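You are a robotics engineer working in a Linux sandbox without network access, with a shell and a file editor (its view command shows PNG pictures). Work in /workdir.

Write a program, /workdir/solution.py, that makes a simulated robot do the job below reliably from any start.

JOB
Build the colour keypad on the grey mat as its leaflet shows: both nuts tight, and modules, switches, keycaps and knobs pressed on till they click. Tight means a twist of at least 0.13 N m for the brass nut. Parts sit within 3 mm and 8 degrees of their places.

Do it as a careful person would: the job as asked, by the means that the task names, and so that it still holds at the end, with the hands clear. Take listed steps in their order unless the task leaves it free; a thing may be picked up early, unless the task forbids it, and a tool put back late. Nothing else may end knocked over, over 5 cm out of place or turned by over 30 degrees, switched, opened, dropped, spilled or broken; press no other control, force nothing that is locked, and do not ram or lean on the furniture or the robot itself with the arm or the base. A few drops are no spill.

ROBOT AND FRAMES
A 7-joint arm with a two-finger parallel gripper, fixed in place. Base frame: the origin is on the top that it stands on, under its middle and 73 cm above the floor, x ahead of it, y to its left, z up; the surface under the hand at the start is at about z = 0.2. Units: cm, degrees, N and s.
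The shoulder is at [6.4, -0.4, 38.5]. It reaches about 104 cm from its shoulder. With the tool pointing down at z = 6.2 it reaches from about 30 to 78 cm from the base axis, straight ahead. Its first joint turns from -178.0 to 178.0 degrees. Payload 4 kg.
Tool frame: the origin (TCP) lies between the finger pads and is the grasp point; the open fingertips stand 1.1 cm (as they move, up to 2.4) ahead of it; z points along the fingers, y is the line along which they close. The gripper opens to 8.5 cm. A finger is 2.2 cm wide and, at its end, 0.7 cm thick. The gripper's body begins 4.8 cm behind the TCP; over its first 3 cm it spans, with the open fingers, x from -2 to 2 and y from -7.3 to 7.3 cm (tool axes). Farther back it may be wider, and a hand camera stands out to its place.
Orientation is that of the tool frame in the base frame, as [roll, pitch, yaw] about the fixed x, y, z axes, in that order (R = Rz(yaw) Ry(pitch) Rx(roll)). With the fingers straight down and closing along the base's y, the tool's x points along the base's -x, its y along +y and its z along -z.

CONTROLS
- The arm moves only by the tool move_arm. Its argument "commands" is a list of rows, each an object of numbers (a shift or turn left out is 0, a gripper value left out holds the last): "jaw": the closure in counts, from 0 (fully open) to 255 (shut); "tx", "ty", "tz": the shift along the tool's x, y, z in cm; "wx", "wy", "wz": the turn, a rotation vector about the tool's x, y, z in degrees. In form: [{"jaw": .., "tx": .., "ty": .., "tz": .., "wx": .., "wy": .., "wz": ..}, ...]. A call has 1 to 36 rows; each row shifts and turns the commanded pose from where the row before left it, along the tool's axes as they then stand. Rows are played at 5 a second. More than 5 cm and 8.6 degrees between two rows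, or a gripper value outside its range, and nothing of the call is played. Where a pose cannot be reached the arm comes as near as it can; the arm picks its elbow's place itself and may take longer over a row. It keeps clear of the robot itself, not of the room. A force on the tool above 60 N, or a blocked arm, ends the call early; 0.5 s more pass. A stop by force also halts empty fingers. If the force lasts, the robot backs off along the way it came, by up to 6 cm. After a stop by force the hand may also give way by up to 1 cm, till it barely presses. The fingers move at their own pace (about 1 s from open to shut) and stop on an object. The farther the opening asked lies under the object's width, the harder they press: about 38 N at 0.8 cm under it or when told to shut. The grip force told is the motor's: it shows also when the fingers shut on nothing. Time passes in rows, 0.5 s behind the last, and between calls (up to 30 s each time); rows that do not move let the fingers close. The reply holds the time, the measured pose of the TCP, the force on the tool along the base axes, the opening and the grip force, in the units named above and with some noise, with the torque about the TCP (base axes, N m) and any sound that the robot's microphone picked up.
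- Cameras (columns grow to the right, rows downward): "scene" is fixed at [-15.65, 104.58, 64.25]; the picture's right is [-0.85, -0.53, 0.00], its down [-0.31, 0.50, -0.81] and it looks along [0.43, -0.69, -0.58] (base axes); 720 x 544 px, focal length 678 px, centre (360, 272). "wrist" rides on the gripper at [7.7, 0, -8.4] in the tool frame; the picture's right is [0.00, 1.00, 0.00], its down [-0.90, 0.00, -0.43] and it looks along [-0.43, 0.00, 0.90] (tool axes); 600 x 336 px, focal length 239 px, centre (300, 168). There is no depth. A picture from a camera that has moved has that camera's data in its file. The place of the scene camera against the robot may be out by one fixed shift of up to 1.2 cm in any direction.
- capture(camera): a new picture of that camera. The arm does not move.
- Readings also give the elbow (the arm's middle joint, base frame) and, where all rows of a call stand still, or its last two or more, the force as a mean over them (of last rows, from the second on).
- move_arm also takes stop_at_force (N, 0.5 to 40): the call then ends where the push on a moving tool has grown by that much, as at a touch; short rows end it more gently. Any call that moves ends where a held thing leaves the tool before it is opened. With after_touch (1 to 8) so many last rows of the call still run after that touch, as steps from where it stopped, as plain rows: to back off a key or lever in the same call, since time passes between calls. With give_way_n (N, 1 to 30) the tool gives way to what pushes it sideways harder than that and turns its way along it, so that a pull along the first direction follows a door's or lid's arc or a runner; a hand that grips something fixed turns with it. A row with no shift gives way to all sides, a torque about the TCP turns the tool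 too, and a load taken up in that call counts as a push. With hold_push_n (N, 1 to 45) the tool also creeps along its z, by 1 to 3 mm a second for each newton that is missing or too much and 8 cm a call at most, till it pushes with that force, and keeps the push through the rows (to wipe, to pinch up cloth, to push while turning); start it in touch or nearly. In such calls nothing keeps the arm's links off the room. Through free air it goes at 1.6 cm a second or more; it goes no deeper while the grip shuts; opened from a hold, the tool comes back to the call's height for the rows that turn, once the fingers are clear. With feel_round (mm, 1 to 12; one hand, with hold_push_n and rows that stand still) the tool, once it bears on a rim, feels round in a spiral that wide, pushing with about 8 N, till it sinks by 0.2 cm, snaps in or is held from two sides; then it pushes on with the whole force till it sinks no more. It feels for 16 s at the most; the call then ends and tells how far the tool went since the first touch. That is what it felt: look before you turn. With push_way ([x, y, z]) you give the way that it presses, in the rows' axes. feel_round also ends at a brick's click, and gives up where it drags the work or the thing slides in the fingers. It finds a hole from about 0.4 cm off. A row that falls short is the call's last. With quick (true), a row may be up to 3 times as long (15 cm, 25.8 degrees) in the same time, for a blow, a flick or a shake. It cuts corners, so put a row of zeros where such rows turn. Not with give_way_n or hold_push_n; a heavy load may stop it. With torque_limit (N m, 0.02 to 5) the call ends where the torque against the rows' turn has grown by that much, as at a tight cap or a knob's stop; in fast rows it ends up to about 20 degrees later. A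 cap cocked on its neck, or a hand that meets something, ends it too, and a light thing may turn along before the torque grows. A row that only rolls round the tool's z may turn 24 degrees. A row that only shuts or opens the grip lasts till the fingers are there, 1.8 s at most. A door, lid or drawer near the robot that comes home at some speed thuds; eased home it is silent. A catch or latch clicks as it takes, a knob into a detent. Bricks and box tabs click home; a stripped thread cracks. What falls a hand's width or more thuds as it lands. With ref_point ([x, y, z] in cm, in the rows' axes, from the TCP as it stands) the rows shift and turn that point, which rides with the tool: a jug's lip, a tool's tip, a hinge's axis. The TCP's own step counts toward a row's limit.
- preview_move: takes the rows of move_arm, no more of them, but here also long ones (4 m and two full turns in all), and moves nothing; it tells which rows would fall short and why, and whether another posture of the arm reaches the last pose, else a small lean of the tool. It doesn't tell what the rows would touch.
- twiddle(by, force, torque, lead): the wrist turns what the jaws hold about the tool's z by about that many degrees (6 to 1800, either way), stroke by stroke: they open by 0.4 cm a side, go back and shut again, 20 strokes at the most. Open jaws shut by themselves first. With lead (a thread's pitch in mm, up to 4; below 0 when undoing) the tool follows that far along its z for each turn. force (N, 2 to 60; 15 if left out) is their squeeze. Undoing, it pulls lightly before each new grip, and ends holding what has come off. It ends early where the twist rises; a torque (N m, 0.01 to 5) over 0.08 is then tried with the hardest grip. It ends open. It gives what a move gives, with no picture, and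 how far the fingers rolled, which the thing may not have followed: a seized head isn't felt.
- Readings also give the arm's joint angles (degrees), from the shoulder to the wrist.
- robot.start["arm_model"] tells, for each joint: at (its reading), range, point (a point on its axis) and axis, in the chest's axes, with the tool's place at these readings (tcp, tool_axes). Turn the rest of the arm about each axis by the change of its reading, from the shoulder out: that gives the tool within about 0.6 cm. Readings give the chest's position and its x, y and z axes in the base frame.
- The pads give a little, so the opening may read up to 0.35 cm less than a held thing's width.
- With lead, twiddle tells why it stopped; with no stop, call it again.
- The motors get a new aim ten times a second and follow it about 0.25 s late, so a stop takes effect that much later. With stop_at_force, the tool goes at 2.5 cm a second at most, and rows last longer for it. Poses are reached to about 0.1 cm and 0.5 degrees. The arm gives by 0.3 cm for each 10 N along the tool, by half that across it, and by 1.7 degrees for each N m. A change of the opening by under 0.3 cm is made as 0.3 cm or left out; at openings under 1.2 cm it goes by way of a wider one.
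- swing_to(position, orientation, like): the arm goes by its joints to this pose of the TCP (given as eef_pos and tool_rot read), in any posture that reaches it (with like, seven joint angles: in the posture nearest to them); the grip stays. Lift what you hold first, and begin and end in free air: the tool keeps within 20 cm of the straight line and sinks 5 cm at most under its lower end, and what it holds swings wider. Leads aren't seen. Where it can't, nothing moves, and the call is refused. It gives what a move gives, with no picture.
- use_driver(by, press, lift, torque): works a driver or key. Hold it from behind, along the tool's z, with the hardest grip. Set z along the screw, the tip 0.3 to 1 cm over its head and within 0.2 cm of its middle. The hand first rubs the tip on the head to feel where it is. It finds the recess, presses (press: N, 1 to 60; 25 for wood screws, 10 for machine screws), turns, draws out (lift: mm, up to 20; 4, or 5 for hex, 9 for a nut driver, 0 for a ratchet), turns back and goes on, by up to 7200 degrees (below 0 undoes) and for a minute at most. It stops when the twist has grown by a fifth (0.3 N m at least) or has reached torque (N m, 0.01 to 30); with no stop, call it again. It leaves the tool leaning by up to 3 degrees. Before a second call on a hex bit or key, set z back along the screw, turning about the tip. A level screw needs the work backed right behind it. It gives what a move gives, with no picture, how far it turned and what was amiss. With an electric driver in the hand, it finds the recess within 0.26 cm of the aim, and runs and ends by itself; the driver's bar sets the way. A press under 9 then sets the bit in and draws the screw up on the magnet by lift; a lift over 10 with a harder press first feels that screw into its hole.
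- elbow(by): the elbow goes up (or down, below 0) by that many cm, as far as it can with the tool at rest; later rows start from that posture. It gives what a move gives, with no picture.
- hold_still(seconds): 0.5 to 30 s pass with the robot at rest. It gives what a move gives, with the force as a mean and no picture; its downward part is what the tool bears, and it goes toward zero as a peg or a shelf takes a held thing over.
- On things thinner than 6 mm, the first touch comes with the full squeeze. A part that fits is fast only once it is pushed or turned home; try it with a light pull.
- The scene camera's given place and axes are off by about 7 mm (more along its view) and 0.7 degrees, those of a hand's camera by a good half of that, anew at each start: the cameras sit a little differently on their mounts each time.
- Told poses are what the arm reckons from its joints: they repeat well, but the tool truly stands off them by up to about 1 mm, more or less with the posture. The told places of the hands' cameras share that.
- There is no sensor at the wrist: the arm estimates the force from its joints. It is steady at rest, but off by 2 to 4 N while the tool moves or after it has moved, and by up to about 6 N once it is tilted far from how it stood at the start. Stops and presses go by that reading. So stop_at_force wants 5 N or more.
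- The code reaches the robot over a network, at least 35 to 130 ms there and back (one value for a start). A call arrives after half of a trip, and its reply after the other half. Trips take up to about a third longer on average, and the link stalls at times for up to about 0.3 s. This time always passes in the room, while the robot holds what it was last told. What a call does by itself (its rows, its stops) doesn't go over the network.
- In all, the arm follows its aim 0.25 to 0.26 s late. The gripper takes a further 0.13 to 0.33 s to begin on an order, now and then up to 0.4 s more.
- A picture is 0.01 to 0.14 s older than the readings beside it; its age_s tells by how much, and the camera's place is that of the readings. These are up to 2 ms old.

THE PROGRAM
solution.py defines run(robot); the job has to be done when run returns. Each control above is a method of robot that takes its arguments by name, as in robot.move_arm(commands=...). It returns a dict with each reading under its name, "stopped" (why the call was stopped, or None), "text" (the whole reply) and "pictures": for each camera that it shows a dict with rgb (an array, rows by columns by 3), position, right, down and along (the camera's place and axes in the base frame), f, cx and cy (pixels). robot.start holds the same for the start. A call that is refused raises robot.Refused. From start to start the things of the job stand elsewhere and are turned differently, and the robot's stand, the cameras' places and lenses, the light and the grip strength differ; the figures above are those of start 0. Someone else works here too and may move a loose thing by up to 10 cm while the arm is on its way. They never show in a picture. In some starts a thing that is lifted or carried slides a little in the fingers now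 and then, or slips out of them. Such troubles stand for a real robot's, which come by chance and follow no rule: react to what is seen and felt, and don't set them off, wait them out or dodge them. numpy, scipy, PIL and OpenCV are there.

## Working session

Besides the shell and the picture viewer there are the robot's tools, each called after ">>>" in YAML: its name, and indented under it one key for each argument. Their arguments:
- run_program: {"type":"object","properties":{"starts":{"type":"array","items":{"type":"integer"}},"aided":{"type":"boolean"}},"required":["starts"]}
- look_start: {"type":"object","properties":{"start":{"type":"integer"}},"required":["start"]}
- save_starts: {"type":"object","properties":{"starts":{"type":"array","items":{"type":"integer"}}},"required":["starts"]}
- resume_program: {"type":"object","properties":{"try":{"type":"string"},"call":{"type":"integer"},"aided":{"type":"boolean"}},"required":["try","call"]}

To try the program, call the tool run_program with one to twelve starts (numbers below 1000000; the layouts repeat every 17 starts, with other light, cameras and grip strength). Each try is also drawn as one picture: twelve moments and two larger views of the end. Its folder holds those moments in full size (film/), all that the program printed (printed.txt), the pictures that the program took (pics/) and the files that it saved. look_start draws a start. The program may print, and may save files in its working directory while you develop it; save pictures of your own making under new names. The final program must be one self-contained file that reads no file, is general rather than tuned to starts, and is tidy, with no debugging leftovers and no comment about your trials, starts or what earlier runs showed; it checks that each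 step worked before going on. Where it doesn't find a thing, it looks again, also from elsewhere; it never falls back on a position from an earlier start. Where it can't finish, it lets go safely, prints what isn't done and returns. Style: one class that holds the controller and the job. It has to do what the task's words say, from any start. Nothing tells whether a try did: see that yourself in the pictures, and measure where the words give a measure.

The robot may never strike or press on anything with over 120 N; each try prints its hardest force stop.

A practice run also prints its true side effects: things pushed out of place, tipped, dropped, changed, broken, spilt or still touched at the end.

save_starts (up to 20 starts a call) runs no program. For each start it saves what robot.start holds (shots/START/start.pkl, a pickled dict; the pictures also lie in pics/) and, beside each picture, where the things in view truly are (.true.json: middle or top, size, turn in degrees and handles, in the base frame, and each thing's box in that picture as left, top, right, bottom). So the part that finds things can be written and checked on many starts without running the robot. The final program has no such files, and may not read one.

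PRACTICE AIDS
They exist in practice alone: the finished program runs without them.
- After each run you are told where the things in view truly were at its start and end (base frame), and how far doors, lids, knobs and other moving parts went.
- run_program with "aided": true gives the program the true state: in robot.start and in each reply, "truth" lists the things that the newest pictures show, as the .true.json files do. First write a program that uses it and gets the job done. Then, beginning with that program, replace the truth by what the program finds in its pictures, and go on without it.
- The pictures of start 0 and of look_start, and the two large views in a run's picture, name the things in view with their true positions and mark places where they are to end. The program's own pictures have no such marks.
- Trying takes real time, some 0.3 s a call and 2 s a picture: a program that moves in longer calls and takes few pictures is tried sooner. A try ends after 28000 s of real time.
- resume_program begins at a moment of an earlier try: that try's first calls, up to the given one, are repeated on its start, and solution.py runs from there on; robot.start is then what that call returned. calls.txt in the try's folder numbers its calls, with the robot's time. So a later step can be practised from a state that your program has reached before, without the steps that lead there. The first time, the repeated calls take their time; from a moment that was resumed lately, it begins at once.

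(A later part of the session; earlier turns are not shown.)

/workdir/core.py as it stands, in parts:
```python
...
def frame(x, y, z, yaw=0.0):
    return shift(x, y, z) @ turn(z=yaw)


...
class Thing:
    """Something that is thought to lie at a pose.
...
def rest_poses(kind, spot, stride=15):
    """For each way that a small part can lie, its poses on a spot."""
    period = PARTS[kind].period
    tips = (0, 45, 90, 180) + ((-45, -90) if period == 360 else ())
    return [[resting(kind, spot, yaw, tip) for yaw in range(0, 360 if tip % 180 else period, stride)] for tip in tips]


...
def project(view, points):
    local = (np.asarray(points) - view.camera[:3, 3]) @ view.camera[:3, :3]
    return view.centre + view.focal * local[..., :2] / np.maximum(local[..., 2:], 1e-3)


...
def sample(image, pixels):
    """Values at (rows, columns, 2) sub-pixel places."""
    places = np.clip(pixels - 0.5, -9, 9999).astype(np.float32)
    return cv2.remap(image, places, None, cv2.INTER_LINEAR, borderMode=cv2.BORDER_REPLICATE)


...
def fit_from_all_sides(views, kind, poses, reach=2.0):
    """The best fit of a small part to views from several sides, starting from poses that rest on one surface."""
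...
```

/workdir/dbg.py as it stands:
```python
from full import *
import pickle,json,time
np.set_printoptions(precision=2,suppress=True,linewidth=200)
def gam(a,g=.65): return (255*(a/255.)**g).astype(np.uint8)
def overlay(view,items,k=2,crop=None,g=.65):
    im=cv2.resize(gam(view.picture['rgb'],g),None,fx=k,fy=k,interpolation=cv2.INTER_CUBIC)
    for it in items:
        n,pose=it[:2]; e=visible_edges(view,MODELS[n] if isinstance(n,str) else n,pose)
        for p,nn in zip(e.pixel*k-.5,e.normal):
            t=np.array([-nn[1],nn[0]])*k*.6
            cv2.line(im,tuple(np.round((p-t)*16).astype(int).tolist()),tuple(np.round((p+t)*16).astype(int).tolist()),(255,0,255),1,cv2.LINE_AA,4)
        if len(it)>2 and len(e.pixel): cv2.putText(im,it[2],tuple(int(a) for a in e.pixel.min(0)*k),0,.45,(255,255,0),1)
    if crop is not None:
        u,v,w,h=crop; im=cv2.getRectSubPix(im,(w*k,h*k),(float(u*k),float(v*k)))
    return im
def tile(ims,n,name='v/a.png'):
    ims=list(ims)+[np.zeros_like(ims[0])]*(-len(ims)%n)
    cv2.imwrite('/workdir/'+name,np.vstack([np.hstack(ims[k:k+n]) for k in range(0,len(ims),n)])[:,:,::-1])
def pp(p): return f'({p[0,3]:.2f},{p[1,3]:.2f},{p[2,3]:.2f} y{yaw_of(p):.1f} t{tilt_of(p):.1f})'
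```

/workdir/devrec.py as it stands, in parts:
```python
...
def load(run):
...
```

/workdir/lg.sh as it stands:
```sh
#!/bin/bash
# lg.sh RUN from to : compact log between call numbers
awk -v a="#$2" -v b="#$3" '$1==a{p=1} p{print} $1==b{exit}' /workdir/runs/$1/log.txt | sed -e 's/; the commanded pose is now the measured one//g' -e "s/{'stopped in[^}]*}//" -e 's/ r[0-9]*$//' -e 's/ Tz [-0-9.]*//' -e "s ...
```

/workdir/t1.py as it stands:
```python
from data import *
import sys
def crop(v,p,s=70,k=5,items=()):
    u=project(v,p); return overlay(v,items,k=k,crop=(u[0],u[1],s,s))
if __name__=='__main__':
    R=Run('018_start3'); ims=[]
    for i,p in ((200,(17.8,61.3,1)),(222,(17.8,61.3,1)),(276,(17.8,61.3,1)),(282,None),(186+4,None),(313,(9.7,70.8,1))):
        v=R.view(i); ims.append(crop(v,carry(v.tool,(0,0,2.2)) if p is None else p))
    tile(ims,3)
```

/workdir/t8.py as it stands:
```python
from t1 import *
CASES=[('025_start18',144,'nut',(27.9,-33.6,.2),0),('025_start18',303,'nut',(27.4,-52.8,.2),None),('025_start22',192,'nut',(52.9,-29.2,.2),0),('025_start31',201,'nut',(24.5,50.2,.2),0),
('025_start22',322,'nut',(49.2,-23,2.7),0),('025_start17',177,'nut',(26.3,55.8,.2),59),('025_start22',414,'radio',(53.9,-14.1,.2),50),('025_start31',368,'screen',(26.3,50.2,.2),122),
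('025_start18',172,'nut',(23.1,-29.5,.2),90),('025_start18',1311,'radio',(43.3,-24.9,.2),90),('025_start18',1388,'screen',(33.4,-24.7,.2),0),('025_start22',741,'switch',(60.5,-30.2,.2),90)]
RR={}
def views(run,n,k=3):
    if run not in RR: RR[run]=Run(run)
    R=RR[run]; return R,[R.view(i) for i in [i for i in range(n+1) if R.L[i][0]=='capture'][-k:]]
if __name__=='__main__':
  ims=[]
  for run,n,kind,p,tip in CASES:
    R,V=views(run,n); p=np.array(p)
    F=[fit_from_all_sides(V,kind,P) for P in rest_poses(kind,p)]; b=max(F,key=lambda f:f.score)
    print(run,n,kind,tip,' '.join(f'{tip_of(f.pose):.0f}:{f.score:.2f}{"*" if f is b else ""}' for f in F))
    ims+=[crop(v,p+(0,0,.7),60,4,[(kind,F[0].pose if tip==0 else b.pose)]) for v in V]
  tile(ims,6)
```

```bash
cd /workdir; f(){ ./lg.sh $1 $2 $3 200 | grep -v capture | sed -e 's/ j \[.*//' -e 's/stopped in row [0-9]*: //' | cut -c1-150; }; f 026_start36 402 441; echo; f 026_start48 141 166; echo; f 026_start48 221 263
```

```text
#402 move6 {'s': np.float64(6.97)} [68.12, 13.66, 2.91] [180.0, -14.1, 20.1] F [-0.3, -0.6, 4.1] w 1.57 44.6  
#403 move1  [68.11, 13.66, 2.91] [180.0, -13.9, 20.1] F [1.5, -0.7, 0.9] w 2.23 0.1  
#404 move3  [67.13, 13.29, 6.5] [180.0, -13.9, 20.1] F [-0.2, 0.4, 0.9] w 2.23 0.0  
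#405 move5  [68.9, 13.97, 8.36] [-179.9, 0.6, 20.1] F [0.7, -0.7, 1.3] w 2.92 0.1  
> grasp switch (68.94,13.95,0.20 y20.5 t0.0) 0.74 1.36 0 False 3.00
#407 move1  [68.57, 13.88, 5.29] [-179.9, 0.5, 20.1] F [-0.1, -1.0, 1.5] w 2.92 0.0  
#408 move6 {'s': 9.0} [68.42, 13.88, 3.06] [-179.9, 0.5, 20.1] F [1.0, -0.1, 1.6] w 2.92 0.1  
#409 move1  [68.46, 13.87, 3.0] [-179.9, 0.5, 20.4] F [0.7, -0.7, 3.1] w 1.57 43.4  
#410 move4  [68.52, 13.88, 8.48] [-179.9, 0.5, 20.4] F [0.5, -1.3, 0.2] w 1.57 44.3  
#411 move13  [35.21, 17.59, 8.03] [-179.8, 1.0, 43.5] F [1.1, -0.6, 0.2] w 1.57 43.1  
> keypad 0.80 (-0.13,0.00,0.00 y0.0 t0.0)
#413 move6 {'s': 6.0} [35.29, 17.66, 5.79] [-179.8, 1.0, 43.5] F [1.0, -0.8, 1.1] w 1.57 44.1  
#414 swin0  [35.76, 17.7, 5.79] [179.8, 0.7, 44.0] F [1.2, -1.4, -0.5] w 1.57 44.5  
#415 swin0  [35.75, 17.7, 5.79] [179.8, 0.7, 44.0] F [1.1, -1.4, -0.5] w 1.57 44.3  
#416 move13 {'s': 5.0} [35.73, 17.66, 5.13] [179.8, 0.7, 44.0] F [1.4, -0.7, 2.6] w 1.57 43.7 TOUCH 
> touch 0.13
#417 move6 {'h': 22} [35.73, 17.66, 5.1] [179.8, 0.5, 44.0] F [-1.4, -2.5, 22.2] w 1.57 43.9  
> pressed False 0.10
#418 move6 {'h': 30} [35.73, 17.66, 5.09] [179.8, 0.5, 44.0] F [-2.5, -3.1, 29.8] w 1.57 43.7  
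> pressed False 0.09
#419 move6 {'h': 26, 'feel_round': 3} [35.75, 17.6, 5.1] [-179.2, -0.1, 44.1] F [0.3, -2.2, 0.9] w 1.57 43.9 it sank and bears again, or is held from 
> pressed False 0.10
#420 move3 {'h': 2} [35.75, 17.6, 5.09] [-179.3, -0.1, 44.1] F [0.2, -2.3, 2.5] w 1.57 44.4  
> TROUBLE the switch did not click home
#421 move1  [35.75, 17.57, 8.0] [-179.3, -0.1, 44.1] F [0.8, -0.3, 0.9] w 1.57 43.0  
> set down switch (45.30,12.64,0.20 y20.0 t0.0) 0.50
#422 move6  [44.91, 12.51, 4.4] [-180.0, 0.6, 20.1] F [0.5, -0.7, 0.3] w 1.57 43.7  
#423 move6 {'s': np.float64(6.03)} [44.77, 12.51, 3.0] [-180.0, 0.7, 20.3] F [0.4, -0.8, 2.4] w 1.57 43.9  
#424 move1  [44.79, 12.49, 2.88] [-180.0, 0.7, 20.3] F [0.0, 0.3, 0.3] w 2.23 0.1  
#425 move3  [44.86, 12.52, 6.93] [-180.0, 0.7, 20.3] F [0.9, -0.2, 2.0] w 2.23 0.2  
#426 move4  [45.28, 12.67, 8.63] [179.7, 0.1, 20.2] F [0.3, -0.3, 0.7] w 2.92 0.0  
> grasp switch (45.19,12.67,0.20 y19.8 t0.0) 0.75 1.37 0 False 2.06
#428 move1  [45.2, 12.67, 5.37] [-180.0, 0.2, 19.9] F [-0.2, 0.6, -0.8] w 2.92 0.0  
#429 move6 {'s': 9.0} [45.19, 12.68, 3.19] [-180.0, 0.1, 19.9] F [-1.5, -1.8, 1.8] w 2.92 0.1  
#430 move1  [45.19, 12.68, 3.18] [-180.0, 0.1, 19.9] F [-1.5, -1.8, 1.7] w 1.57 43.9  
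#431 move4  [45.2, 12.65, 8.66] [-180.0, 0.1, 19.9] F [0.9, -1.2, 0.3] w 1.57 43.6  
#432 move8  [36.07, 18.01, 8.08] [-179.9, 0.2, 43.9] F [0.2, -0.9, 1.5] w 1.57 43.3  
> keypad 0.85 (0.11,0.02,0.00 y-0.0 t0.0)
#434 move6 {'s': 6.0} [35.98, 17.96, 5.9] [-179.9, 0.2, 43.9] F [-0.2, -0.5, 1.4] w 1.57 43.5  
#435 swin0  [35.98, 17.98, 5.97] [-179.9, 0.3, 43.9] F [0.0, 0.0, 1.6] w 1.57 43.8  
#436 swin0  [35.99, 17.98, 5.97] [-179.9, 0.2, 43.9] F [0.0, 0.1, 1.6] w 1.57 43.9  
#437 move13 {'s': 5.0} [36.03, 17.95, 5.26] [-179.9, 0.3, 43.9] F [-1.2, -0.4, 3.3] w 1.57 44.1  
> touch 0.08
#438 move6 {'h': 22} [36.01, 17.94, 5.16] [180.0, 0.3, 43.9] F [-4.3, -1.5, 20.7] w 1.57 43.9  {'heard': 'snap'}
> pressed True -0.02
#439 move3 {'h': 2} [36.01, 17.95, 5.17] [180.0, 0.4, 43.9] F [-1.5, 0.4, 0.6] w 1.57 44.1  
#440 move1  [36.0, 17.94, 5.16] [180.0, 0.4, 43.9] F [-1.5, 0.2, 0.2] w 2.23 0.1  
#441 move3  [36.02, 17.97, 9.15] [179.9, 0.1, 43.9] F [-0.5, -0.6, 0.6] w 2.23 0.0  

#141 move1  [19.55, 47.83, 9.77] [-179.5, 0.9, -71.0] F [-0.8, 0.3, -3.8] w 3.17 0.0  
===== 4 nut call 141
#142 move21  [23.14, 56.47, 8.64] [-180.0, -0.2, 74.6] F [-0.4, 0.2, -3.4] w 3.46 0.1  
> grasp nut (23.10,56.35,0.20 y-4.4 t0.0) 0.78 1.65 0 False 1.45
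#144 move1  [23.11, 56.39, 5.16] [-179.9, -0.2, 70.4] F [0.4, 0.4, -1.8] w 3.46 0.1  
#145 move6 {'s': 9.0} [23.09, 56.41, 2.97] [-180.0, -0.3, 70.4] F [-1.2, 0.3, -2.4] w 3.46 0.0  
#146 move1  [23.09, 56.41, 2.99] [-180.0, -0.3, 70.4] F [-1.1, 0.3, -2.0] w 2.09 36.2  
#147 move4  [23.13, 56.36, 8.62] [-179.9, -0.2, 70.4] F [-0.7, -1.1, -4.5] w 2.09 3.8  
#148 move12  [19.42, 26.3, 8.42] [179.9, -0.3, 89.5] F [0.2, -1.8, -4.4] w 2.09 36.1  
> keypad 0.87 (0.06,-0.05,0.00 y0.1 t0.0)
#150 move5 {'s': 6.0} [19.46, 26.21, 6.45] [179.9, -0.2, 89.9] F [2.1, -1.0, -5.8] w 2.09 35.6  
#151 swin0  [19.44, 26.25, 6.56] [179.9, -0.4, 90.0] F [-0.5, 0.6, -3.2] w 2.09 36.2  
#152 swin0  [19.45, 26.22, 6.56] [-180.0, -0.3, 90.0] F [-0.9, 0.6, -3.2] w 2.09 36.0  
#153 move15 {'s': 5.0} [19.51, 26.22, 6.46] [-180.0, -0.3, 90.0] F [-0.9, 0.8, -2.6] w 2.09 35.7 TOUCH 
> touch 0.97
#154 move5 {'h': 8, 'feel_round': 3} [19.28, 26.15, 6.47] [179.3, -0.9, 89.6] F [-2.4, 1.5, -3.7] w 2.09 35.5 it sank and bears again, or is held from
> felt 0.98
> TROUBLE the nut did not go onto its stud
#155 move1  [19.39, 26.15, 9.52] [179.1, -0.9, 89.5] F [-0.3, -0.7, -3.2] w 2.09 36.4  
> set down nut (28.07,35.99,0.20 y60.0 t0.0) 0.30
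#156 move5  [28.27, 36.09, 4.53] [180.0, -0.6, 60.2] F [-1.0, 1.5, -1.3] w 2.09 36.1  
#157 move6 {'s': np.float64(6.02)} [28.21, 36.02, 3.49] [180.0, -0.4, 59.8] F [-0.4, 0.3, -1.1] w 2.09 35.5 TOUCH 
#158 move1  [28.21, 36.02, 3.48] [180.0, -0.4, 59.8] F [0.1, 0.7, -1.9] w 2.77 0.1  
#159 move3  [28.23, 36.04, 7.45] [180.0, -0.5, 59.8] F [0.4, 0.4, -3.1] w 2.77 0.0  
#160 move4  [28.18, 35.99, 8.59] [180.0, -0.4, 59.8] F [1.5, 0.5, -2.2] w 3.46 0.0  
> grasp nut (28.23,35.99,0.20 y55.9 t0.0) 0.79 1.34 0 False 1.82
#162 move1  [28.38, 36.07, 5.22] [-179.8, 0.0, 55.7] F [-0.5, 0.5, -1.2] w 3.46 0.1  
#163 move6 {'s': 9.0} [28.39, 36.05, 2.95] [-179.8, 0.0, 55.8] F [-1.9, 0.7, -1.9] w 3.46 0.0  
#164 move1  [28.39, 36.06, 2.97] [-179.8, 0.0, 55.8] F [-2.2, 0.8, -1.5] w 2.09 36.0  
#165 move4  [28.34, 35.99, 8.64] [-179.8, 0.0, 55.8] F [-1.5, 0.6, -1.6] w 2.09 35.7  
#166 move9  [19.62, 26.34, 8.46] [-179.9, -0.2, 89.7] F [0.4, 0.9, -3.6] w 2.09 36.0  

#221 swin0  [19.42, 41.14, 5.75] [-179.6, 0.1, 89.0] F [-0.8, 0.7, -2.6] w 3.6 36.1  
#222 move15 {'s': 5.0} [19.43, 41.24, 5.48] [-179.6, 0.1, 89.0] F [-0.8, 1.3, -0.3] w 3.6 35.8 TOUCH 
> touch 0.62
#223 move6 {'h': 26, 'feel_round': 3} [19.44, 41.25, 4.99] [-179.8, 0.2, 89.6] F [-0.9, 1.0, -2.3] w 3.6 35.6 it sank and bears again, or is held from
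> pressed True 0.13
#224 move3 {'h': 2} [19.44, 41.25, 4.99] [-179.9, 0.2, 89.6] F [-1.6, -0.6, 3.9] w 3.6 36.4  
#225 move1  [19.44, 41.25, 4.98] [-179.9, 0.2, 89.6] F [-0.6, 1.1, -3.1] w 4.28 0.1  
#226 move3  [19.42, 41.25, 8.75] [-179.9, 0.2, 89.6] F [0.5, 1.1, -2.4] w 4.28 0.0  
===== 7 switch call 226
#227 move6  [17.38, 55.8, 8.45] [179.9, 0.0, 74.9] F [-1.0, 2.6, -2.5] w 2.99 0.1  
> grasp switch (17.37,55.83,0.20 y74.7 t0.0) 0.72 1.76 0 False 3.57
#229 move1  [17.37, 55.92, 5.31] [179.9, 0.0, 75.0] F [0.7, 2.1, -0.9] w 2.99 0.1  
#230 move6 {'s': 9.0} [17.32, 55.77, 3.07] [179.9, 0.1, 74.9] F [0.2, 2.1, -1.0] w 2.99 0.0  
#231 move1  [17.41, 55.85, 3.08] [179.9, 0.1, 74.4] F [0.4, 1.6, -1.2] w 1.55 35.4  
#232 move4  [17.36, 55.82, 8.49] [-180.0, 0.0, 74.4] F [-0.4, 1.6, -2.9] w 1.55 35.9  
#233 move9  [20.89, 37.78, 7.83] [-179.7, 0.3, 89.0] F [-0.7, 1.3, -2.3] w 1.55 36.2  
> keypad 0.77 (0.02,-0.01,0.00 y0.1 t0.0)
#235 move6 {'s': 6.0} [20.89, 37.76, 5.62] [180.0, 0.1, 89.0] F [0.2, 1.6, -1.7] w 1.55 36.0  
#236 swin0  [20.93, 37.76, 5.82] [180.0, 0.0, 89.0] F [0.2, 1.6, -2.3] w 1.55 35.8  
#237 swin0  [20.92, 37.76, 5.81] [180.0, 0.0, 89.0] F [0.2, 1.7, -2.3] w 1.55 36.1  
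#238 move13 {'s': 5.0} [20.86, 37.84, 5.13] [179.9, -0.1, 89.0] F [1.9, 2.8, 0.9] w 1.55 36.3  
> touch 0.05
#239 move6 {'h': 22} [20.89, 37.84, 5.1] [-180.0, -0.1, 89.0] F [-1.3, -1.6, 22.2] w 1.55 36.0  
> pressed False 0.02
#240 move6 {'h': 30} [20.89, 37.85, 5.1] [-180.0, -0.1, 89.0] F [-2.0, -3.6, 31.6] w 1.55 35.9  
> pressed False 0.02
#241 move6 {'h': 26, 'feel_round': 3} [20.87, 37.88, 5.15] [179.8, 0.4, 88.6] F [1.6, -3.1, 7.9] w 1.55 35.8  {'the tool went since the first touch': 
> pressed False 0.07
#242 move3 {'h': 2} [20.88, 37.88, 5.18] [179.9, 0.3, 89.0] F [2.5, -1.5, 1.0] w 1.55 36.1  
> TROUBLE the switch did not click home
#243 move1  [20.77, 38.08, 8.12] [-179.9, 0.1, 89.1] F [-1.2, 0.0, -1.7] w 1.55 35.9  
> set down switch (28.07,35.99,0.20 y60.0 t0.0) 0.10
#244 move6  [27.91, 36.36, 4.54] [-179.9, 0.1, 60.2] F [0.9, 1.1, -1.9] w 1.55 36.0  
#245 move6 {'s': np.float64(6.01)} [27.96, 36.35, 3.05] [-179.9, 0.1, 60.2] F [0.5, 0.8, -3.4] w 1.55 36.1  
#246 move1  [27.96, 36.35, 3.04] [-179.9, 0.1, 60.2] F [0.4, 0.7, -3.4] w 2.23 0.1  
#247 move3  [27.96, 36.34, 7.1] [-179.9, 0.1, 60.2] F [-1.1, 1.9, -2.5] w 2.23 0.1  
#248 move9  [23.58, 52.64, 8.64] [179.8, -0.3, 107.6] F [0.4, 2.0, -1.3] w 2.95 0.0  
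> grasp switch (23.88,52.37,0.20 y17.9 t0.0) 0.65 1.69 0 False 1.15
#250 move1  [23.68, 52.71, 5.6] [179.8, -0.3, 108.0] F [0.3, 2.0, -2.2] w 2.95 0.0  
#251 move6 {'s': 9.0} [23.61, 52.64, 3.28] [179.8, -0.3, 108.0] F [0.0, 1.7, -1.5] w 2.95 0.0  
#252 move1  [23.61, 52.64, 3.27] [179.8, -0.3, 108.0] F [0.0, 1.6, -1.7] w 1.55 35.7  
#253 move4  [23.65, 52.62, 8.69] [-179.8, -0.2, 108.1] F [-1.6, 0.8, -2.4] w 1.55 35.4  
#254 move8  [20.75, 38.36, 8.2] [-179.9, -0.5, 89.4] F [-0.8, 1.3, -2.8] w 1.55 36.3  
> keypad 0.74 (-0.04,0.03,0.00 y-0.1 t0.0)
#256 move6 {'s': 6.0} [20.79, 38.39, 6.0] [-179.9, -0.4, 89.5] F [0.0, 1.3, -3.1] w 1.55 35.8  
#257 swin0  [20.93, 38.07, 6.06] [-179.9, -0.4, 89.0] F [-0.7, 0.8, -2.0] w 1.55 35.6  
#258 swin0  [20.94, 38.12, 6.08] [-179.9, -0.4, 89.0] F [-0.9, 0.5, -2.5] w 1.55 35.6  
#259 move13 {'s': 5.0} [20.9, 38.14, 5.34] [-179.9, -0.4, 89.0] F [-1.4, 0.0, 0.5] w 1.55 35.6  
> touch 0.07
#260 move6 {'h': 22} [20.93, 38.11, 5.22] [180.0, -0.3, 89.0] F [-3.6, -4.9, 23.3] w 1.55 35.8  {'heard': 'snap'}
> pressed True -0.05
#261 move3 {'h': 2} [20.93, 38.1, 5.22] [-180.0, -0.4, 89.0] F [-1.5, -0.2, 0.7] w 1.55 35.8  
#262 move1  [20.92, 38.14, 5.11] [-180.0, -0.4, 89.0] F [-0.7, 0.2, -1.7] w 2.23 0.0  
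#263 move3  [20.92, 38.11, 9.16] [-180.0, -0.4, 89.0] F [-0.7, 1.0, -1.7] w 2.23 0.0  
```

```bash
cd /workdir; cat > t13.py <<'EOF'
from data import *
import glob
for d in sorted(glob.glob('runs/026_*')+glob.glob('runs/025_*')+glob.glob('runs/019_*')):
    fs=sorted(glob.glob(d+'/st_*.pkl'),key=lambda f:int(f.split('_')[-1][:-4]))
    if not fs: continue
    S=pickle.load(open(fs[0],'rb'))
    print(d,[pp(inverse(S['mat'])@t.pose) for t in S['things'] if t.kind=='rack'])
EOF
python3 t13.py; f(){ ./lg.sh $1 $2 $3 200 | grep -v capture | sed -e 's/ j \[.*//' -e 's/stopped in row [0-9]*: //' | cut -c1-150; }; f 026_start35 488 524; cat runs/026_*/log.txt | grep "> grasp" | awk '{print $3,$7}' | sort | awk '{a[$1]=a[$1]" "$2} END{for(k in a) print k,a[k]}' | cut -c1-200
```

```text
runs/019_start19 ['(-0.54,5.55,0.00 y180.0 t0.0)']
runs/019_start23 ['(-0.54,5.52,0.00 y179.9 t0.0)']
runs/019_start27 ['(-0.59,5.57,0.00 y-180.0 t0.0)']
runs/019_start30 ['(-0.59,5.54,0.00 y180.0 t0.0)']
runs/019_start4 ['(-0.54,5.50,0.00 y-180.0 t0.0)']
runs/019_start7 ['(0.54,5.51,0.00 y-180.0 t0.0)']
runs/025_start17 ['(0.00,5.52,0.00 y180.0 t0.0)']
runs/025_start18 ['(0.03,3.59,0.00 y179.2 t0.0)']
runs/025_start22 ['(0.01,5.55,0.00 y180.0 t0.0)']
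runs/025_start31 ['(0.01,5.53,0.00 y-180.0 t0.0)']
runs/026_start34 ['(-0.01,5.54,0.00 y180.0 t0.0)']
runs/026_start35 ['(0.08,3.43,0.00 y178.8 t0.0)']
runs/026_start36 ['(-0.02,5.54,0.00 y-180.0 t0.0)']
runs/026_start39 ['(0.00,5.53,0.00 y180.0 t0.0)']
runs/026_start47 ['(-0.00,5.53,0.00 y-180.0 t0.0)']
runs/026_start48 ['(0.00,5.58,0.00 y-180.0 t0.0)']
#488 move3  [27.98, -60.37, 6.81] [-180.0, -5.3, -79.9] F [0.5, 0.0, -0.2] w 2.52 0.1  
#489 move4  [28.05, -60.96, 8.66] [-179.9, -0.1, -79.9] F [0.4, -1.3, -0.5] w 3.19 0.1  
> grasp yellow (28.09,-60.94,0.20 y-79.3 t0.0) 0.41 0.97 0 False 1.15
#491 move1  [28.04, -60.95, 4.98] [-180.0, 0.0, -79.3] F [0.6, -1.7, -0.6] w 3.19 0.1  
#492 move6 {'s': 9.0} [28.08, -60.89, 2.8] [-180.0, 0.0, -79.3] F [0.5, -1.2, 1.3] w 3.19 0.1  
#493 move1  [28.08, -60.9, 2.8] [-180.0, 0.0, -79.3] F [0.6, -0.9, 1.2] w 1.8 39.2  
#494 move4  [28.1, -60.97, 8.65] [-180.0, 0.0, -79.3] F [0.3, -1.1, -1.7] w 1.8 38.3  
#495 move8  [19.45, -46.14, 9.16] [-179.9, -0.1, -89.8] F [1.4, -1.9, -0.3] w 1.8 38.8  
> keypad 0.77 (0.01,0.04,0.00 y0.1 t0.0)
#497 move6 {'s': 6.0} [19.53, -46.18, 6.83] [-179.9, -0.1, -89.8] F [1.3, -1.4, 0.2] w 1.8 39.0  
#498 swin0  [19.52, -46.19, 6.85] [-179.8, -0.1, -89.8] F [1.6, -1.7, 0.2] w 1.8 38.5  
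#499 move11 {'s': 5.0} [19.56, -46.19, 6.1] [-179.9, -0.1, -89.8] F [1.0, -0.2, 1.7] w 1.8 38.7  
> touch -0.00
#500 move6 {'h': 22} [19.56, -46.23, 6.09] [-180.0, 0.0, -89.8] F [-0.8, 5.8, 21.9] w 1.8 38.0  
> pressed False -0.01
#501 move6 {'h': 30} [19.58, -46.24, 6.09] [-180.0, 0.0, -89.8] F [-1.6, 8.0, 30.1] w 1.8 38.6  
> pressed False -0.01
#502 move6 {'h': 26, 'feel_round': 3} [19.58, -46.15, 6.11] [179.5, -2.1, -90.3] F [-2.3, 0.9, 4.2] w 1.8 39.1  {'the tool went since the first touch'
> pressed False 0.01
#503 move3 {'h': 2} [19.59, -46.15, 6.12] [179.4, -2.0, -89.9] F [-2.0, -0.4, 2.1] w 1.8 39.4  
> TROUBLE the yellow did not click home
#504 move1  [19.69, -46.15, 9.09] [179.5, -2.2, -89.8] F [0.6, -0.7, -1.3] w 1.8 38.7  
> set down yellow (28.06,-44.96,0.20 y-60.0 t0.0) 0.00
#505 move6  [28.21, -45.02, 4.3] [-180.0, -0.2, -59.9] F [0.3, -1.0, -1.3] w 1.8 39.3  
#506 move6 {'s': np.float64(6.0)} [28.14, -44.95, 2.79] [179.9, -0.2, -60.0] F [0.5, -1.3, 2.0] w 1.8 39.3  
#507 move1  [28.14, -44.93, 2.72] [179.9, -0.1, -60.0] F [1.2, -1.7, 0.5] w 2.49 0.2  
#508 move3  [28.14, -44.94, 6.75] [179.9, -0.2, -60.0] F [1.5, -1.6, -1.7] w 2.49 0.1  
#509 move4  [28.16, -44.95, 8.58] [179.9, -0.2, -60.0] F [1.3, -1.5, -0.7] w 3.19 0.1  
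> grasp yellow (28.14,-44.98,0.20 y-59.2 t0.0) 0.42 0.97 0 False 0.44
#511 move1  [28.35, -44.99, 4.94] [180.0, 0.0, -59.1] F [1.6, -1.9, 0.3] w 3.19 0.0  
#512 move6 {'s': 9.0} [28.27, -44.99, 2.79] [180.0, 0.0, -59.2] F [1.7, -2.2, 0.1] w 3.19 0.0  
#513 move1  [28.26, -44.98, 2.78] [180.0, 0.0, -59.2] F [1.8, -2.0, 0.3] w 1.8 38.7  
#514 move4  [28.22, -44.94, 8.63] [180.0, 0.0, -59.2] F [0.8, -1.2, -1.6] w 1.8 38.7  
#515 move7  [19.69, -46.34, 9.01] [-179.8, -0.2, -89.5] F [1.2, -1.8, -1.2] w 1.8 38.9  
> keypad 0.70 (0.02,0.01,0.00 y0.1 t0.0)
#517 move6 {'s': 6.0} [19.64, -46.35, 6.72] [-179.8, -0.2, -89.5] F [1.2, -0.7, 0.0] w 1.8 38.5  
#518 swin0  [19.57, -46.31, 6.79] [-179.8, -0.1, -89.5] F [1.1, -0.4, -0.1] w 1.8 38.8  
#519 swin0  [19.56, -46.35, 6.82] [-179.9, -0.2, -89.5] F [0.6, -1.5, 0.2] w 1.8 38.7  
#520 move11 {'s': 5.0} [19.54, -46.37, 6.04] [-179.9, -0.2, -89.5] F [0.3, -1.4, 2.6] w 1.8 39.2  
> touch -0.04
#521 move6 {'h': 22} [19.56, -46.41, 6.0] [180.0, 0.0, -89.5] F [-1.3, 3.8, 21.7] w 1.8 38.3  
> pressed False -0.08
#522 move6 {'h': 30} [19.56, -46.45, 5.86] [-179.9, -0.3, -89.5] F [-1.8, 5.7, 30.0] w 1.8 38.8  
> pressed False -0.22
#523 move6 {'h': 26, 'feel_round': 3} [19.61, -46.4, 5.85] [179.1, -1.8, -89.1] F [-5.8, 2.5, 7.2] w 1.8 39.1  {'the tool went since the first touch':
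> pressed False -0.23
#524 move3 {'h': 2} [19.61, -46.39, 5.86] [179.2, -1.7, -89.8] F [-5.1, -0.3, 1.4] w 1.8 38.7  
switch  0.47 0.53 0.58 0.59 0.60 0.61 0.62 0.62 0.62 0.63 0.64 0.65 0.65 0.65 0.67 0.67 0.68 0.68 0.70 0.70 0.70 0.70 0.71 0.72 0.72 0.72 0.72 0.72 0.73 0.73 0.73 0.73 0.73 0.74 0.74 0.74 0.74 0.74 0.
screen  0.47 0.50 0.56 0.65 0.68 0.74 0.76 0.79 0.79 0.79 0.82
purple  0.73 0.73 0.75 0.75 0.76 0.76 0.80
nut  0.70 0.78 0.79 0.79 0.79 0.79 0.80 0.80 0.80 0.80 0.80 0.81 0.81 0.81 0.82 0.82
board  0.00 0.00 0.00 0.00 0.00 0.00
base  0.00 0.00 0.00
red  0.74 0.79 0.79 0.80 0.80 0.80 0.82 0.82 0.82
yellow  0.41 0.42 0.42 0.42 0.43 0.74 0.74 0.76 0.78 0.79 0.79 0.79 0.79
white  0.44 0.45 0.45 0.50 0.50 0.51 0.55 0.56 0.59 0.74 0.75
radio  0.46 0.49 0.51 0.54 0.59 0.61 0.63 0.75 0.78 0.80 0.81
plate  0.00 0.00 0.00 0.00 0.00 0.00
knob  0.63 0.65 0.74 0.75 0.78 0.79 0.81 0.81 0.82 0.82 0.84 0.86 0.86 0.87 0.88 0.88 0.88 0.92
green  0.74 0.75 0.75 0.76 0.76 0.77 0.80 0.80
blue  0.51 0.72 0.73 0.77 0.77 0.78 0.78 0.79 0.79 0.81
```

```bash
cd /workdir; cat > t14.py <<'EOF'
from t8 import *
import re,glob
C=pickle.load(open('cases.pkl','rb'))
def hue_of(views,thing):
    pts=thing.middle+.5*np.array(list(product((-1,0,1),repeat=3)))
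    return np.median([np.median(sample(v.image,project(v,pts)[None])[0],axis=0) for v in views],axis=0)[1:]
def one(c):
    kind,label,p,V=c
    F=[fit_from_all_sides(V,kind,P) for P in rest_poses(kind,p)]; b=max(F,key=lambda f:f.score)
    h=hue_of(V,b); return f'{kind}{label} {h} {norm(h-PARTS[kind].hue):.2f}'
if __name__=='__main__':
    import multiprocessing
    with multiprocessing.Pool(2) as pool: r=pool.map(one,C)
    for d in glob.glob('runs/026_*'):
        n=0
        for l in open(d+'/log.txt'):
            if l[0]=='#': n=int(l[1:].split()[0])
            m=re.match(r'> examined (\w+) 3 (.*)\((.*?),(.*?),(.*?) y(.*?) t(.*?)\)',l)
            if m and float(m[7])<1 and float(m[2].split()[0].split(':')[1])>.4:
                R,V=views(d[5:],n); t=Thing(m[1],frame(*[float(m[i]) for i in (3,4,5,6)])); h=hue_of(V,t); r.append(f'{d[-2:]}{m[1]} {h} {norm(h-PARTS[m[1]].hue):.2f}')
        RR.clear()
    for i in range(0,len(r),4): print(' | '.join(x.ljust(30) for x in r[i:i+4]))
EOF
OMP_NUM_THREADS=1 python3 t14.py
```

```text
radiostart [-0.03 -0.2 ] 0.09  | nut0 [0.29 0.65] 0.05          | nut90 [0.3  0.68] 0.02         | screen0 [0.03 0.02] 0.01      
screen90 [0.04 0.03] 0.01      | screen180 [0.04 0.04] 0.02     | switch0 [0.09 0.16] 0.12       | switch90 [0.08 0.15] 0.13     
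switch180 [0.04 0.06] 0.21     | green0 [-0.66  0.23] 0.01      | green90 [-0.59  0.22] 0.08     | green180 [-0.65  0.21] 0.02   
knob0 [0.03 0.02] 0.01         | knob90 [0.04 0.04] 0.03        | knob180 [0.03 0.03] 0.02       | white0 [0.05 0.07] 0.03       
white90 [0.05 0.07] 0.03       | white180 [0.05 0.06] 0.02      | radiostart [0.03 0.03] 0.34    | nut0 [0.29 0.69] 0.01         
nut90 [0.32 0.71] 0.02         | nut180 [0.32 0.67] 0.03        | nut0 [0.3  0.75] 0.05          | nut0 [0.32 0.77] 0.07         
nut0 [0.28 0.71] 0.02          | nut0 [0.32 0.75] 0.05          | nut59 [0.26 0.68] 0.04         | radio50 [0.03 0.  ] 0.30      
screen122 [0.03 0.02] 0.02     | nut90 [0.3  0.72] 0.02         | radio90 [ 0.01 -0.02] 0.27     | screen0 [0.02 0.  ] 0.03      
switch90 [0.08 0.17] 0.12      | 36radio [ 0.01 -0.  ] 0.29     | 36screen [ 0.04 -0.  ] 0.04    | 36screen [0.03 0.  ] 0.03     
36switch [0.07 0.15] 0.14      | 36blue [-0.19 -0.66] 0.06      | 34nut [0.3  0.72] 0.02         | 34screen [ 0.02 -0.  ] 0.03   
34blue [-0.23 -0.71] 0.01      | 34yellow [0.21 0.75] 0.06      | 34white [0.06 0.11] 0.06       | 39screen [0.02 0.  ] 0.03     
39switch [0.06 0.16] 0.14      | 39switch [0.06 0.15] 0.15      | 39switch [0.07 0.15] 0.14      | 48radio [0.02 0.01] 0.31      
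48switch [0.08 0.15] 0.13      | 35switch [0.07 0.15] 0.14      | 35switch [0.09 0.17] 0.12      | 35yellow [0.06 0.09] 0.72     
35white [ 0.33 -0.34] 0.49     | 35white [ 0.33 -0.35] 0.50     | 35white [ 0.33 -0.37] 0.52     | 35knob [0.03 0.02] 0.01       
47switch [0.08 0.15] 0.13      | 47switch [0.09 0.17] 0.12      | 47purple [ 0.35 -0.35] 0.05   
```

```bash
cd /workdir; f(){ ./lg.sh $1 $2 $3 300 | grep -v capture | sed -e 's/ j \[.*//' -e 's/stopped in row [0-9]*: //' | cut -c1-230; }; f 026_start48 130 141; f 026_start48 168 184; python3 - <<'EOF'
from devrec import load
L=load('runs/026_start48')
for i in (138,139,140): print(L[i][0],L[i][1],{k:v for k,v in L[i][2].items() if k in('text',)})
EOF
```

```text
#130 move4  [29.73, 52.65, 8.73] [-179.9, 0.1, 65.2] F [-1.6, 0.5, -2.4] w 2.09 35.4  
#131 move8  [19.53, 47.85, 8.65] [-179.8, 0.0, 89.7] F [-0.3, 1.6, -2.9] w 2.09 36.1  
> keypad 0.76 (0.00,0.01,0.00 y0.1 t0.0)
#133 move5 {'s': 6.0} [19.62, 47.84, 6.75] [-179.8, 0.0, 90.2] F [0.0, 0.6, -2.2] w 2.05 35.8  
#134 swin0  [19.59, 47.85, 6.62] [-179.7, 0.1, 90.1] F [0.3, 0.5, -2.4] w 2.05 36.0  
#135 move15 {'s': 5.0} [19.6, 47.81, 6.02] [-179.8, 0.1, 90.2] F [0.8, 0.3, -0.5] w 2.05 35.9 TOUCH 
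> touch 0.47
#136 move4 {'h': 5} [19.58, 47.82, 6.0] [180.0, 0.2, 10.1] F [0.1, -1.4, 5.9] w 2.05 35.9  
#137 twid0 {'by': 1800, 'force': 15, 'torque': 0.17, 'lead': 0.7} [19.61, 47.82, 5.91] [179.4, 0.0, -130.0] F [-1.1, -0.1, -2.4] w 3.17 0.0  {'fingers rolled': 860.0, 'strokes': 6}
#138 twid0 {'by': 1800, 'force': 15, 'torque': 0.17, 'lead': 0.7} [19.67, 47.88, 5.85] [179.4, 0.6, -131.0] F [-0.1, 0.4, -3.0] w 3.17 0.2  {'fingers rolled': 900.0, 'strokes': 6}
#139 twid0 {'by': 1800, 'force': 15, 'torque': 0.17, 'lead': 0.7} [19.59, 47.8, 5.78] [-179.4, 0.7, -66.5] F [-0.4, 1.3, -2.2] w 3.17 0.1 the twist at the wrist rose to the torque asked for {'fingers rolled': 322.0, 'strokes': 4}
#140 twid0 {'by': 40, 'force': 15, 'torque': 0.19, 'lead': 0.7} [19.61, 47.77, 5.77] [-179.6, 0.7, -70.9] F [-1.2, 1.3, -2.6] w 3.17 0.1 the twist at the wrist rose to the torque asked for {'fingers rolled': 1.0, 'strokes': 2}
> turned 2083.00 0.22
#141 move1  [19.55, 47.83, 9.77] [-179.5, 0.9, -71.0] F [-0.8, 0.3, -3.8] w 3.17 0.0  
#168 move5 {'s': 6.0} [19.33, 26.4, 6.53] [-179.9, -0.2, 89.2] F [0.2, -0.5, -2.5] w 2.09 35.8  
#169 swin0  [19.27, 26.34, 6.52] [-179.9, -0.2, 89.2] F [0.7, -0.4, -2.4] w 2.09 35.8  
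#170 move15 {'s': 5.0} [19.18, 26.27, 5.97] [-179.9, -0.2, 89.2] F [-0.6, 0.0, -3.2] w 2.09 36.6 TOUCH 
> touch 0.50
#171 move4 {'h': 5} [19.26, 26.22, 5.94] [-179.9, 0.1, 9.3] F [-2.3, -1.6, 4.2] w 2.09 36.1  
#172 twid0 {'by': 1800, 'force': 15, 'torque': 0.17, 'lead': 0.7} [19.21, 26.21, 5.76] [179.8, 0.5, 178.9] F [0.7, 0.1, -4.1] w 3.17 0.0  {'fingers rolled': 910.0, 'strokes': 6}
#173 twid0 {'by': 1800, 'force': 15, 'torque': 0.17, 'lead': 0.7} [19.19, 26.22, 5.58] [-179.4, 0.4, -171.3] F [0.6, 0.5, -2.4] w 3.17 0.1  {'fingers rolled': 710.0, 'strokes': 5}
#174 twid0 {'by': 1800, 'force': 15, 'torque': 0.17, 'lead': 0.7} [19.14, 26.28, 5.44] [-179.8, -0.6, -55.0] F [0.4, 1.0, -1.7] w 3.17 0.0 the twist at the wrist rose to the torque asked for {'fingers rolled': 462.0, 'strokes': 5}
#175 twid0 {'by': 40, 'force': 15, 'torque': 0.19, 'lead': 0.7} [19.14, 26.3, 5.43] [-179.9, -0.6, -62.5] F [-0.4, 1.1, -2.5] w 3.17 0.1 the twist at the wrist rose to the torque asked for {'fingers rolled': 1.0, 'strokes': 2}
> turned 2083.00 -0.04
#176 move1  [19.06, 26.29, 9.5] [-179.8, -0.5, -62.5] F [-0.1, 1.2, -2.2] w 3.17 0.0  
===== 5 radio call 176
#177 move18  [39.93, 56.02, 8.54] [-179.8, -0.1, 60.1] F [0.5, 1.8, -2.5] w 4.97 0.1  
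> grasp radio (40.18,55.92,0.20 y-119.9 t0.0) 0.75 1.41 0 False 0.41
#179 move1  [40.09, 56.01, 5.36] [-179.8, -0.1, 60.0] F [0.6, 0.5, -1.8] w 4.97 0.0  
#180 move6 {'s': 9.0} [40.1, 56.02, 3.27] [-179.7, -0.1, 60.1] F [-0.1, 0.2, 1.3] w 4.97 0.1  
#181 move1  [40.12, 56.14, 3.48] [179.7, -0.1, 60.1] F [0.0, 1.1, 3.2] w 2.99 30.7  
#182 move1  [40.12, 56.13, 3.47] [179.8, 0.0, 60.1] F [0.6, 1.3, -1.7] w 4.9 0.0  
#183 move2  [39.91, 55.99, 8.48] [179.8, 0.0, 60.1] F [0.7, 1.8, -2.1] w 4.9 0.1  
> missed radio (40.18,55.92,0.20 y-119.9 t0.0) 0.75
#184 move12  [34.36, 55.96, 14.03] [180.0, -12.1, -1.2] F [-1.2, 1.9, -2.5] w 4.9 0.0  
twiddle {'by': 1800, 'force': 15, 'torque': 0.17, 'lead': 0.7} {'text': 'time: 366.3\neef_pos: [19.67, 47.88, 5.85]\ntool_rot: [179.4, 0.6, -131.0]\ncontact_force: [-0.1, 0.4, -3.0]\nmean force: [0.01, 0.48, -2.98]\nwrist_torque: [-0.38, -0.06, -0.08]\ngrip_width: 3.17\ngripper_force: 0.2\njoint angles: [97.0, 58.3, 38.1, 97.9, -51.9, 42.3, -162.8]\nelbow: [2.32, 35.79, 60.2]\nchest position: [0.01, 0.03, 38.47]\nchest axes: [[1.0, 0.0, 0.0], [0.0, 1.0, 0.0], [0.0, 0.0, 1.0]]\nfingers rolled: 900.0\nstrokes: 6'}
twiddle {'by': 1800, 'force': 15, 'torque': 0.17, 'lead': 0.7} {'text': 'time: 405.7\neef_pos: [19.59, 47.8, 5.78]\ntool_rot: [-179.4, 0.7, -66.5]\ncontact_force: [-0.4, 1.3, -2.2]\nmean force: [-0.37, 1.27, -2.08]\nwrist_torque: [-0.5, -0.31, -0.29]\ngrip_width: 3.17\ngripper_force: 0.1\njoint angles: [88.7, 54.5, 23.4, 98.0, -35.3, 34.1, -111.0]\nelbow: [7.41, 34.4, 62.72]\nchest position: [0.01, 0.03, 38.47]\nchest axes: [[1.0, 0.0, 0.0], [0.0, 1.0, 0.0], [0.0, 0.0, 1.0]]\nfingers rolled: 322.0\nstrokes: 4\nstopped: the twist at the wrist rose to the torque asked for'}
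twiddle {'by': 40, 'force': 15, 'torque': 0.19, 'lead': 0.7} {'text': 'time: 417.6\neef_pos: [19.61, 47.77, 5.77]\ntool_rot: [-179.6, 0.7, -70.9]\ncontact_force: [-1.2, 1.3, -2.6]\nmean force: [-1.18, 1.25, -2.49]\nwrist_torque: [-0.38, -0.27, -0.1]\ngrip_width: 3.17\ngripper_force: 0.1\njoint angles: [89.3, 54.8, 24.5, 97.9, -36.6, 34.7, -114.3]\nelbow: [6.99, 34.5, 62.6]\nchest position: [0.01, 0.03, 38.47]\nchest axes: [[1.0, 0.0, 0.0], [0.0, 1.0, 0.0], [0.0, 0.0, 1.0]]\nfingers rolled: 1.0\nstrokes: 2\nstopped: the twist at the wrist rose to the torque asked for'}
```

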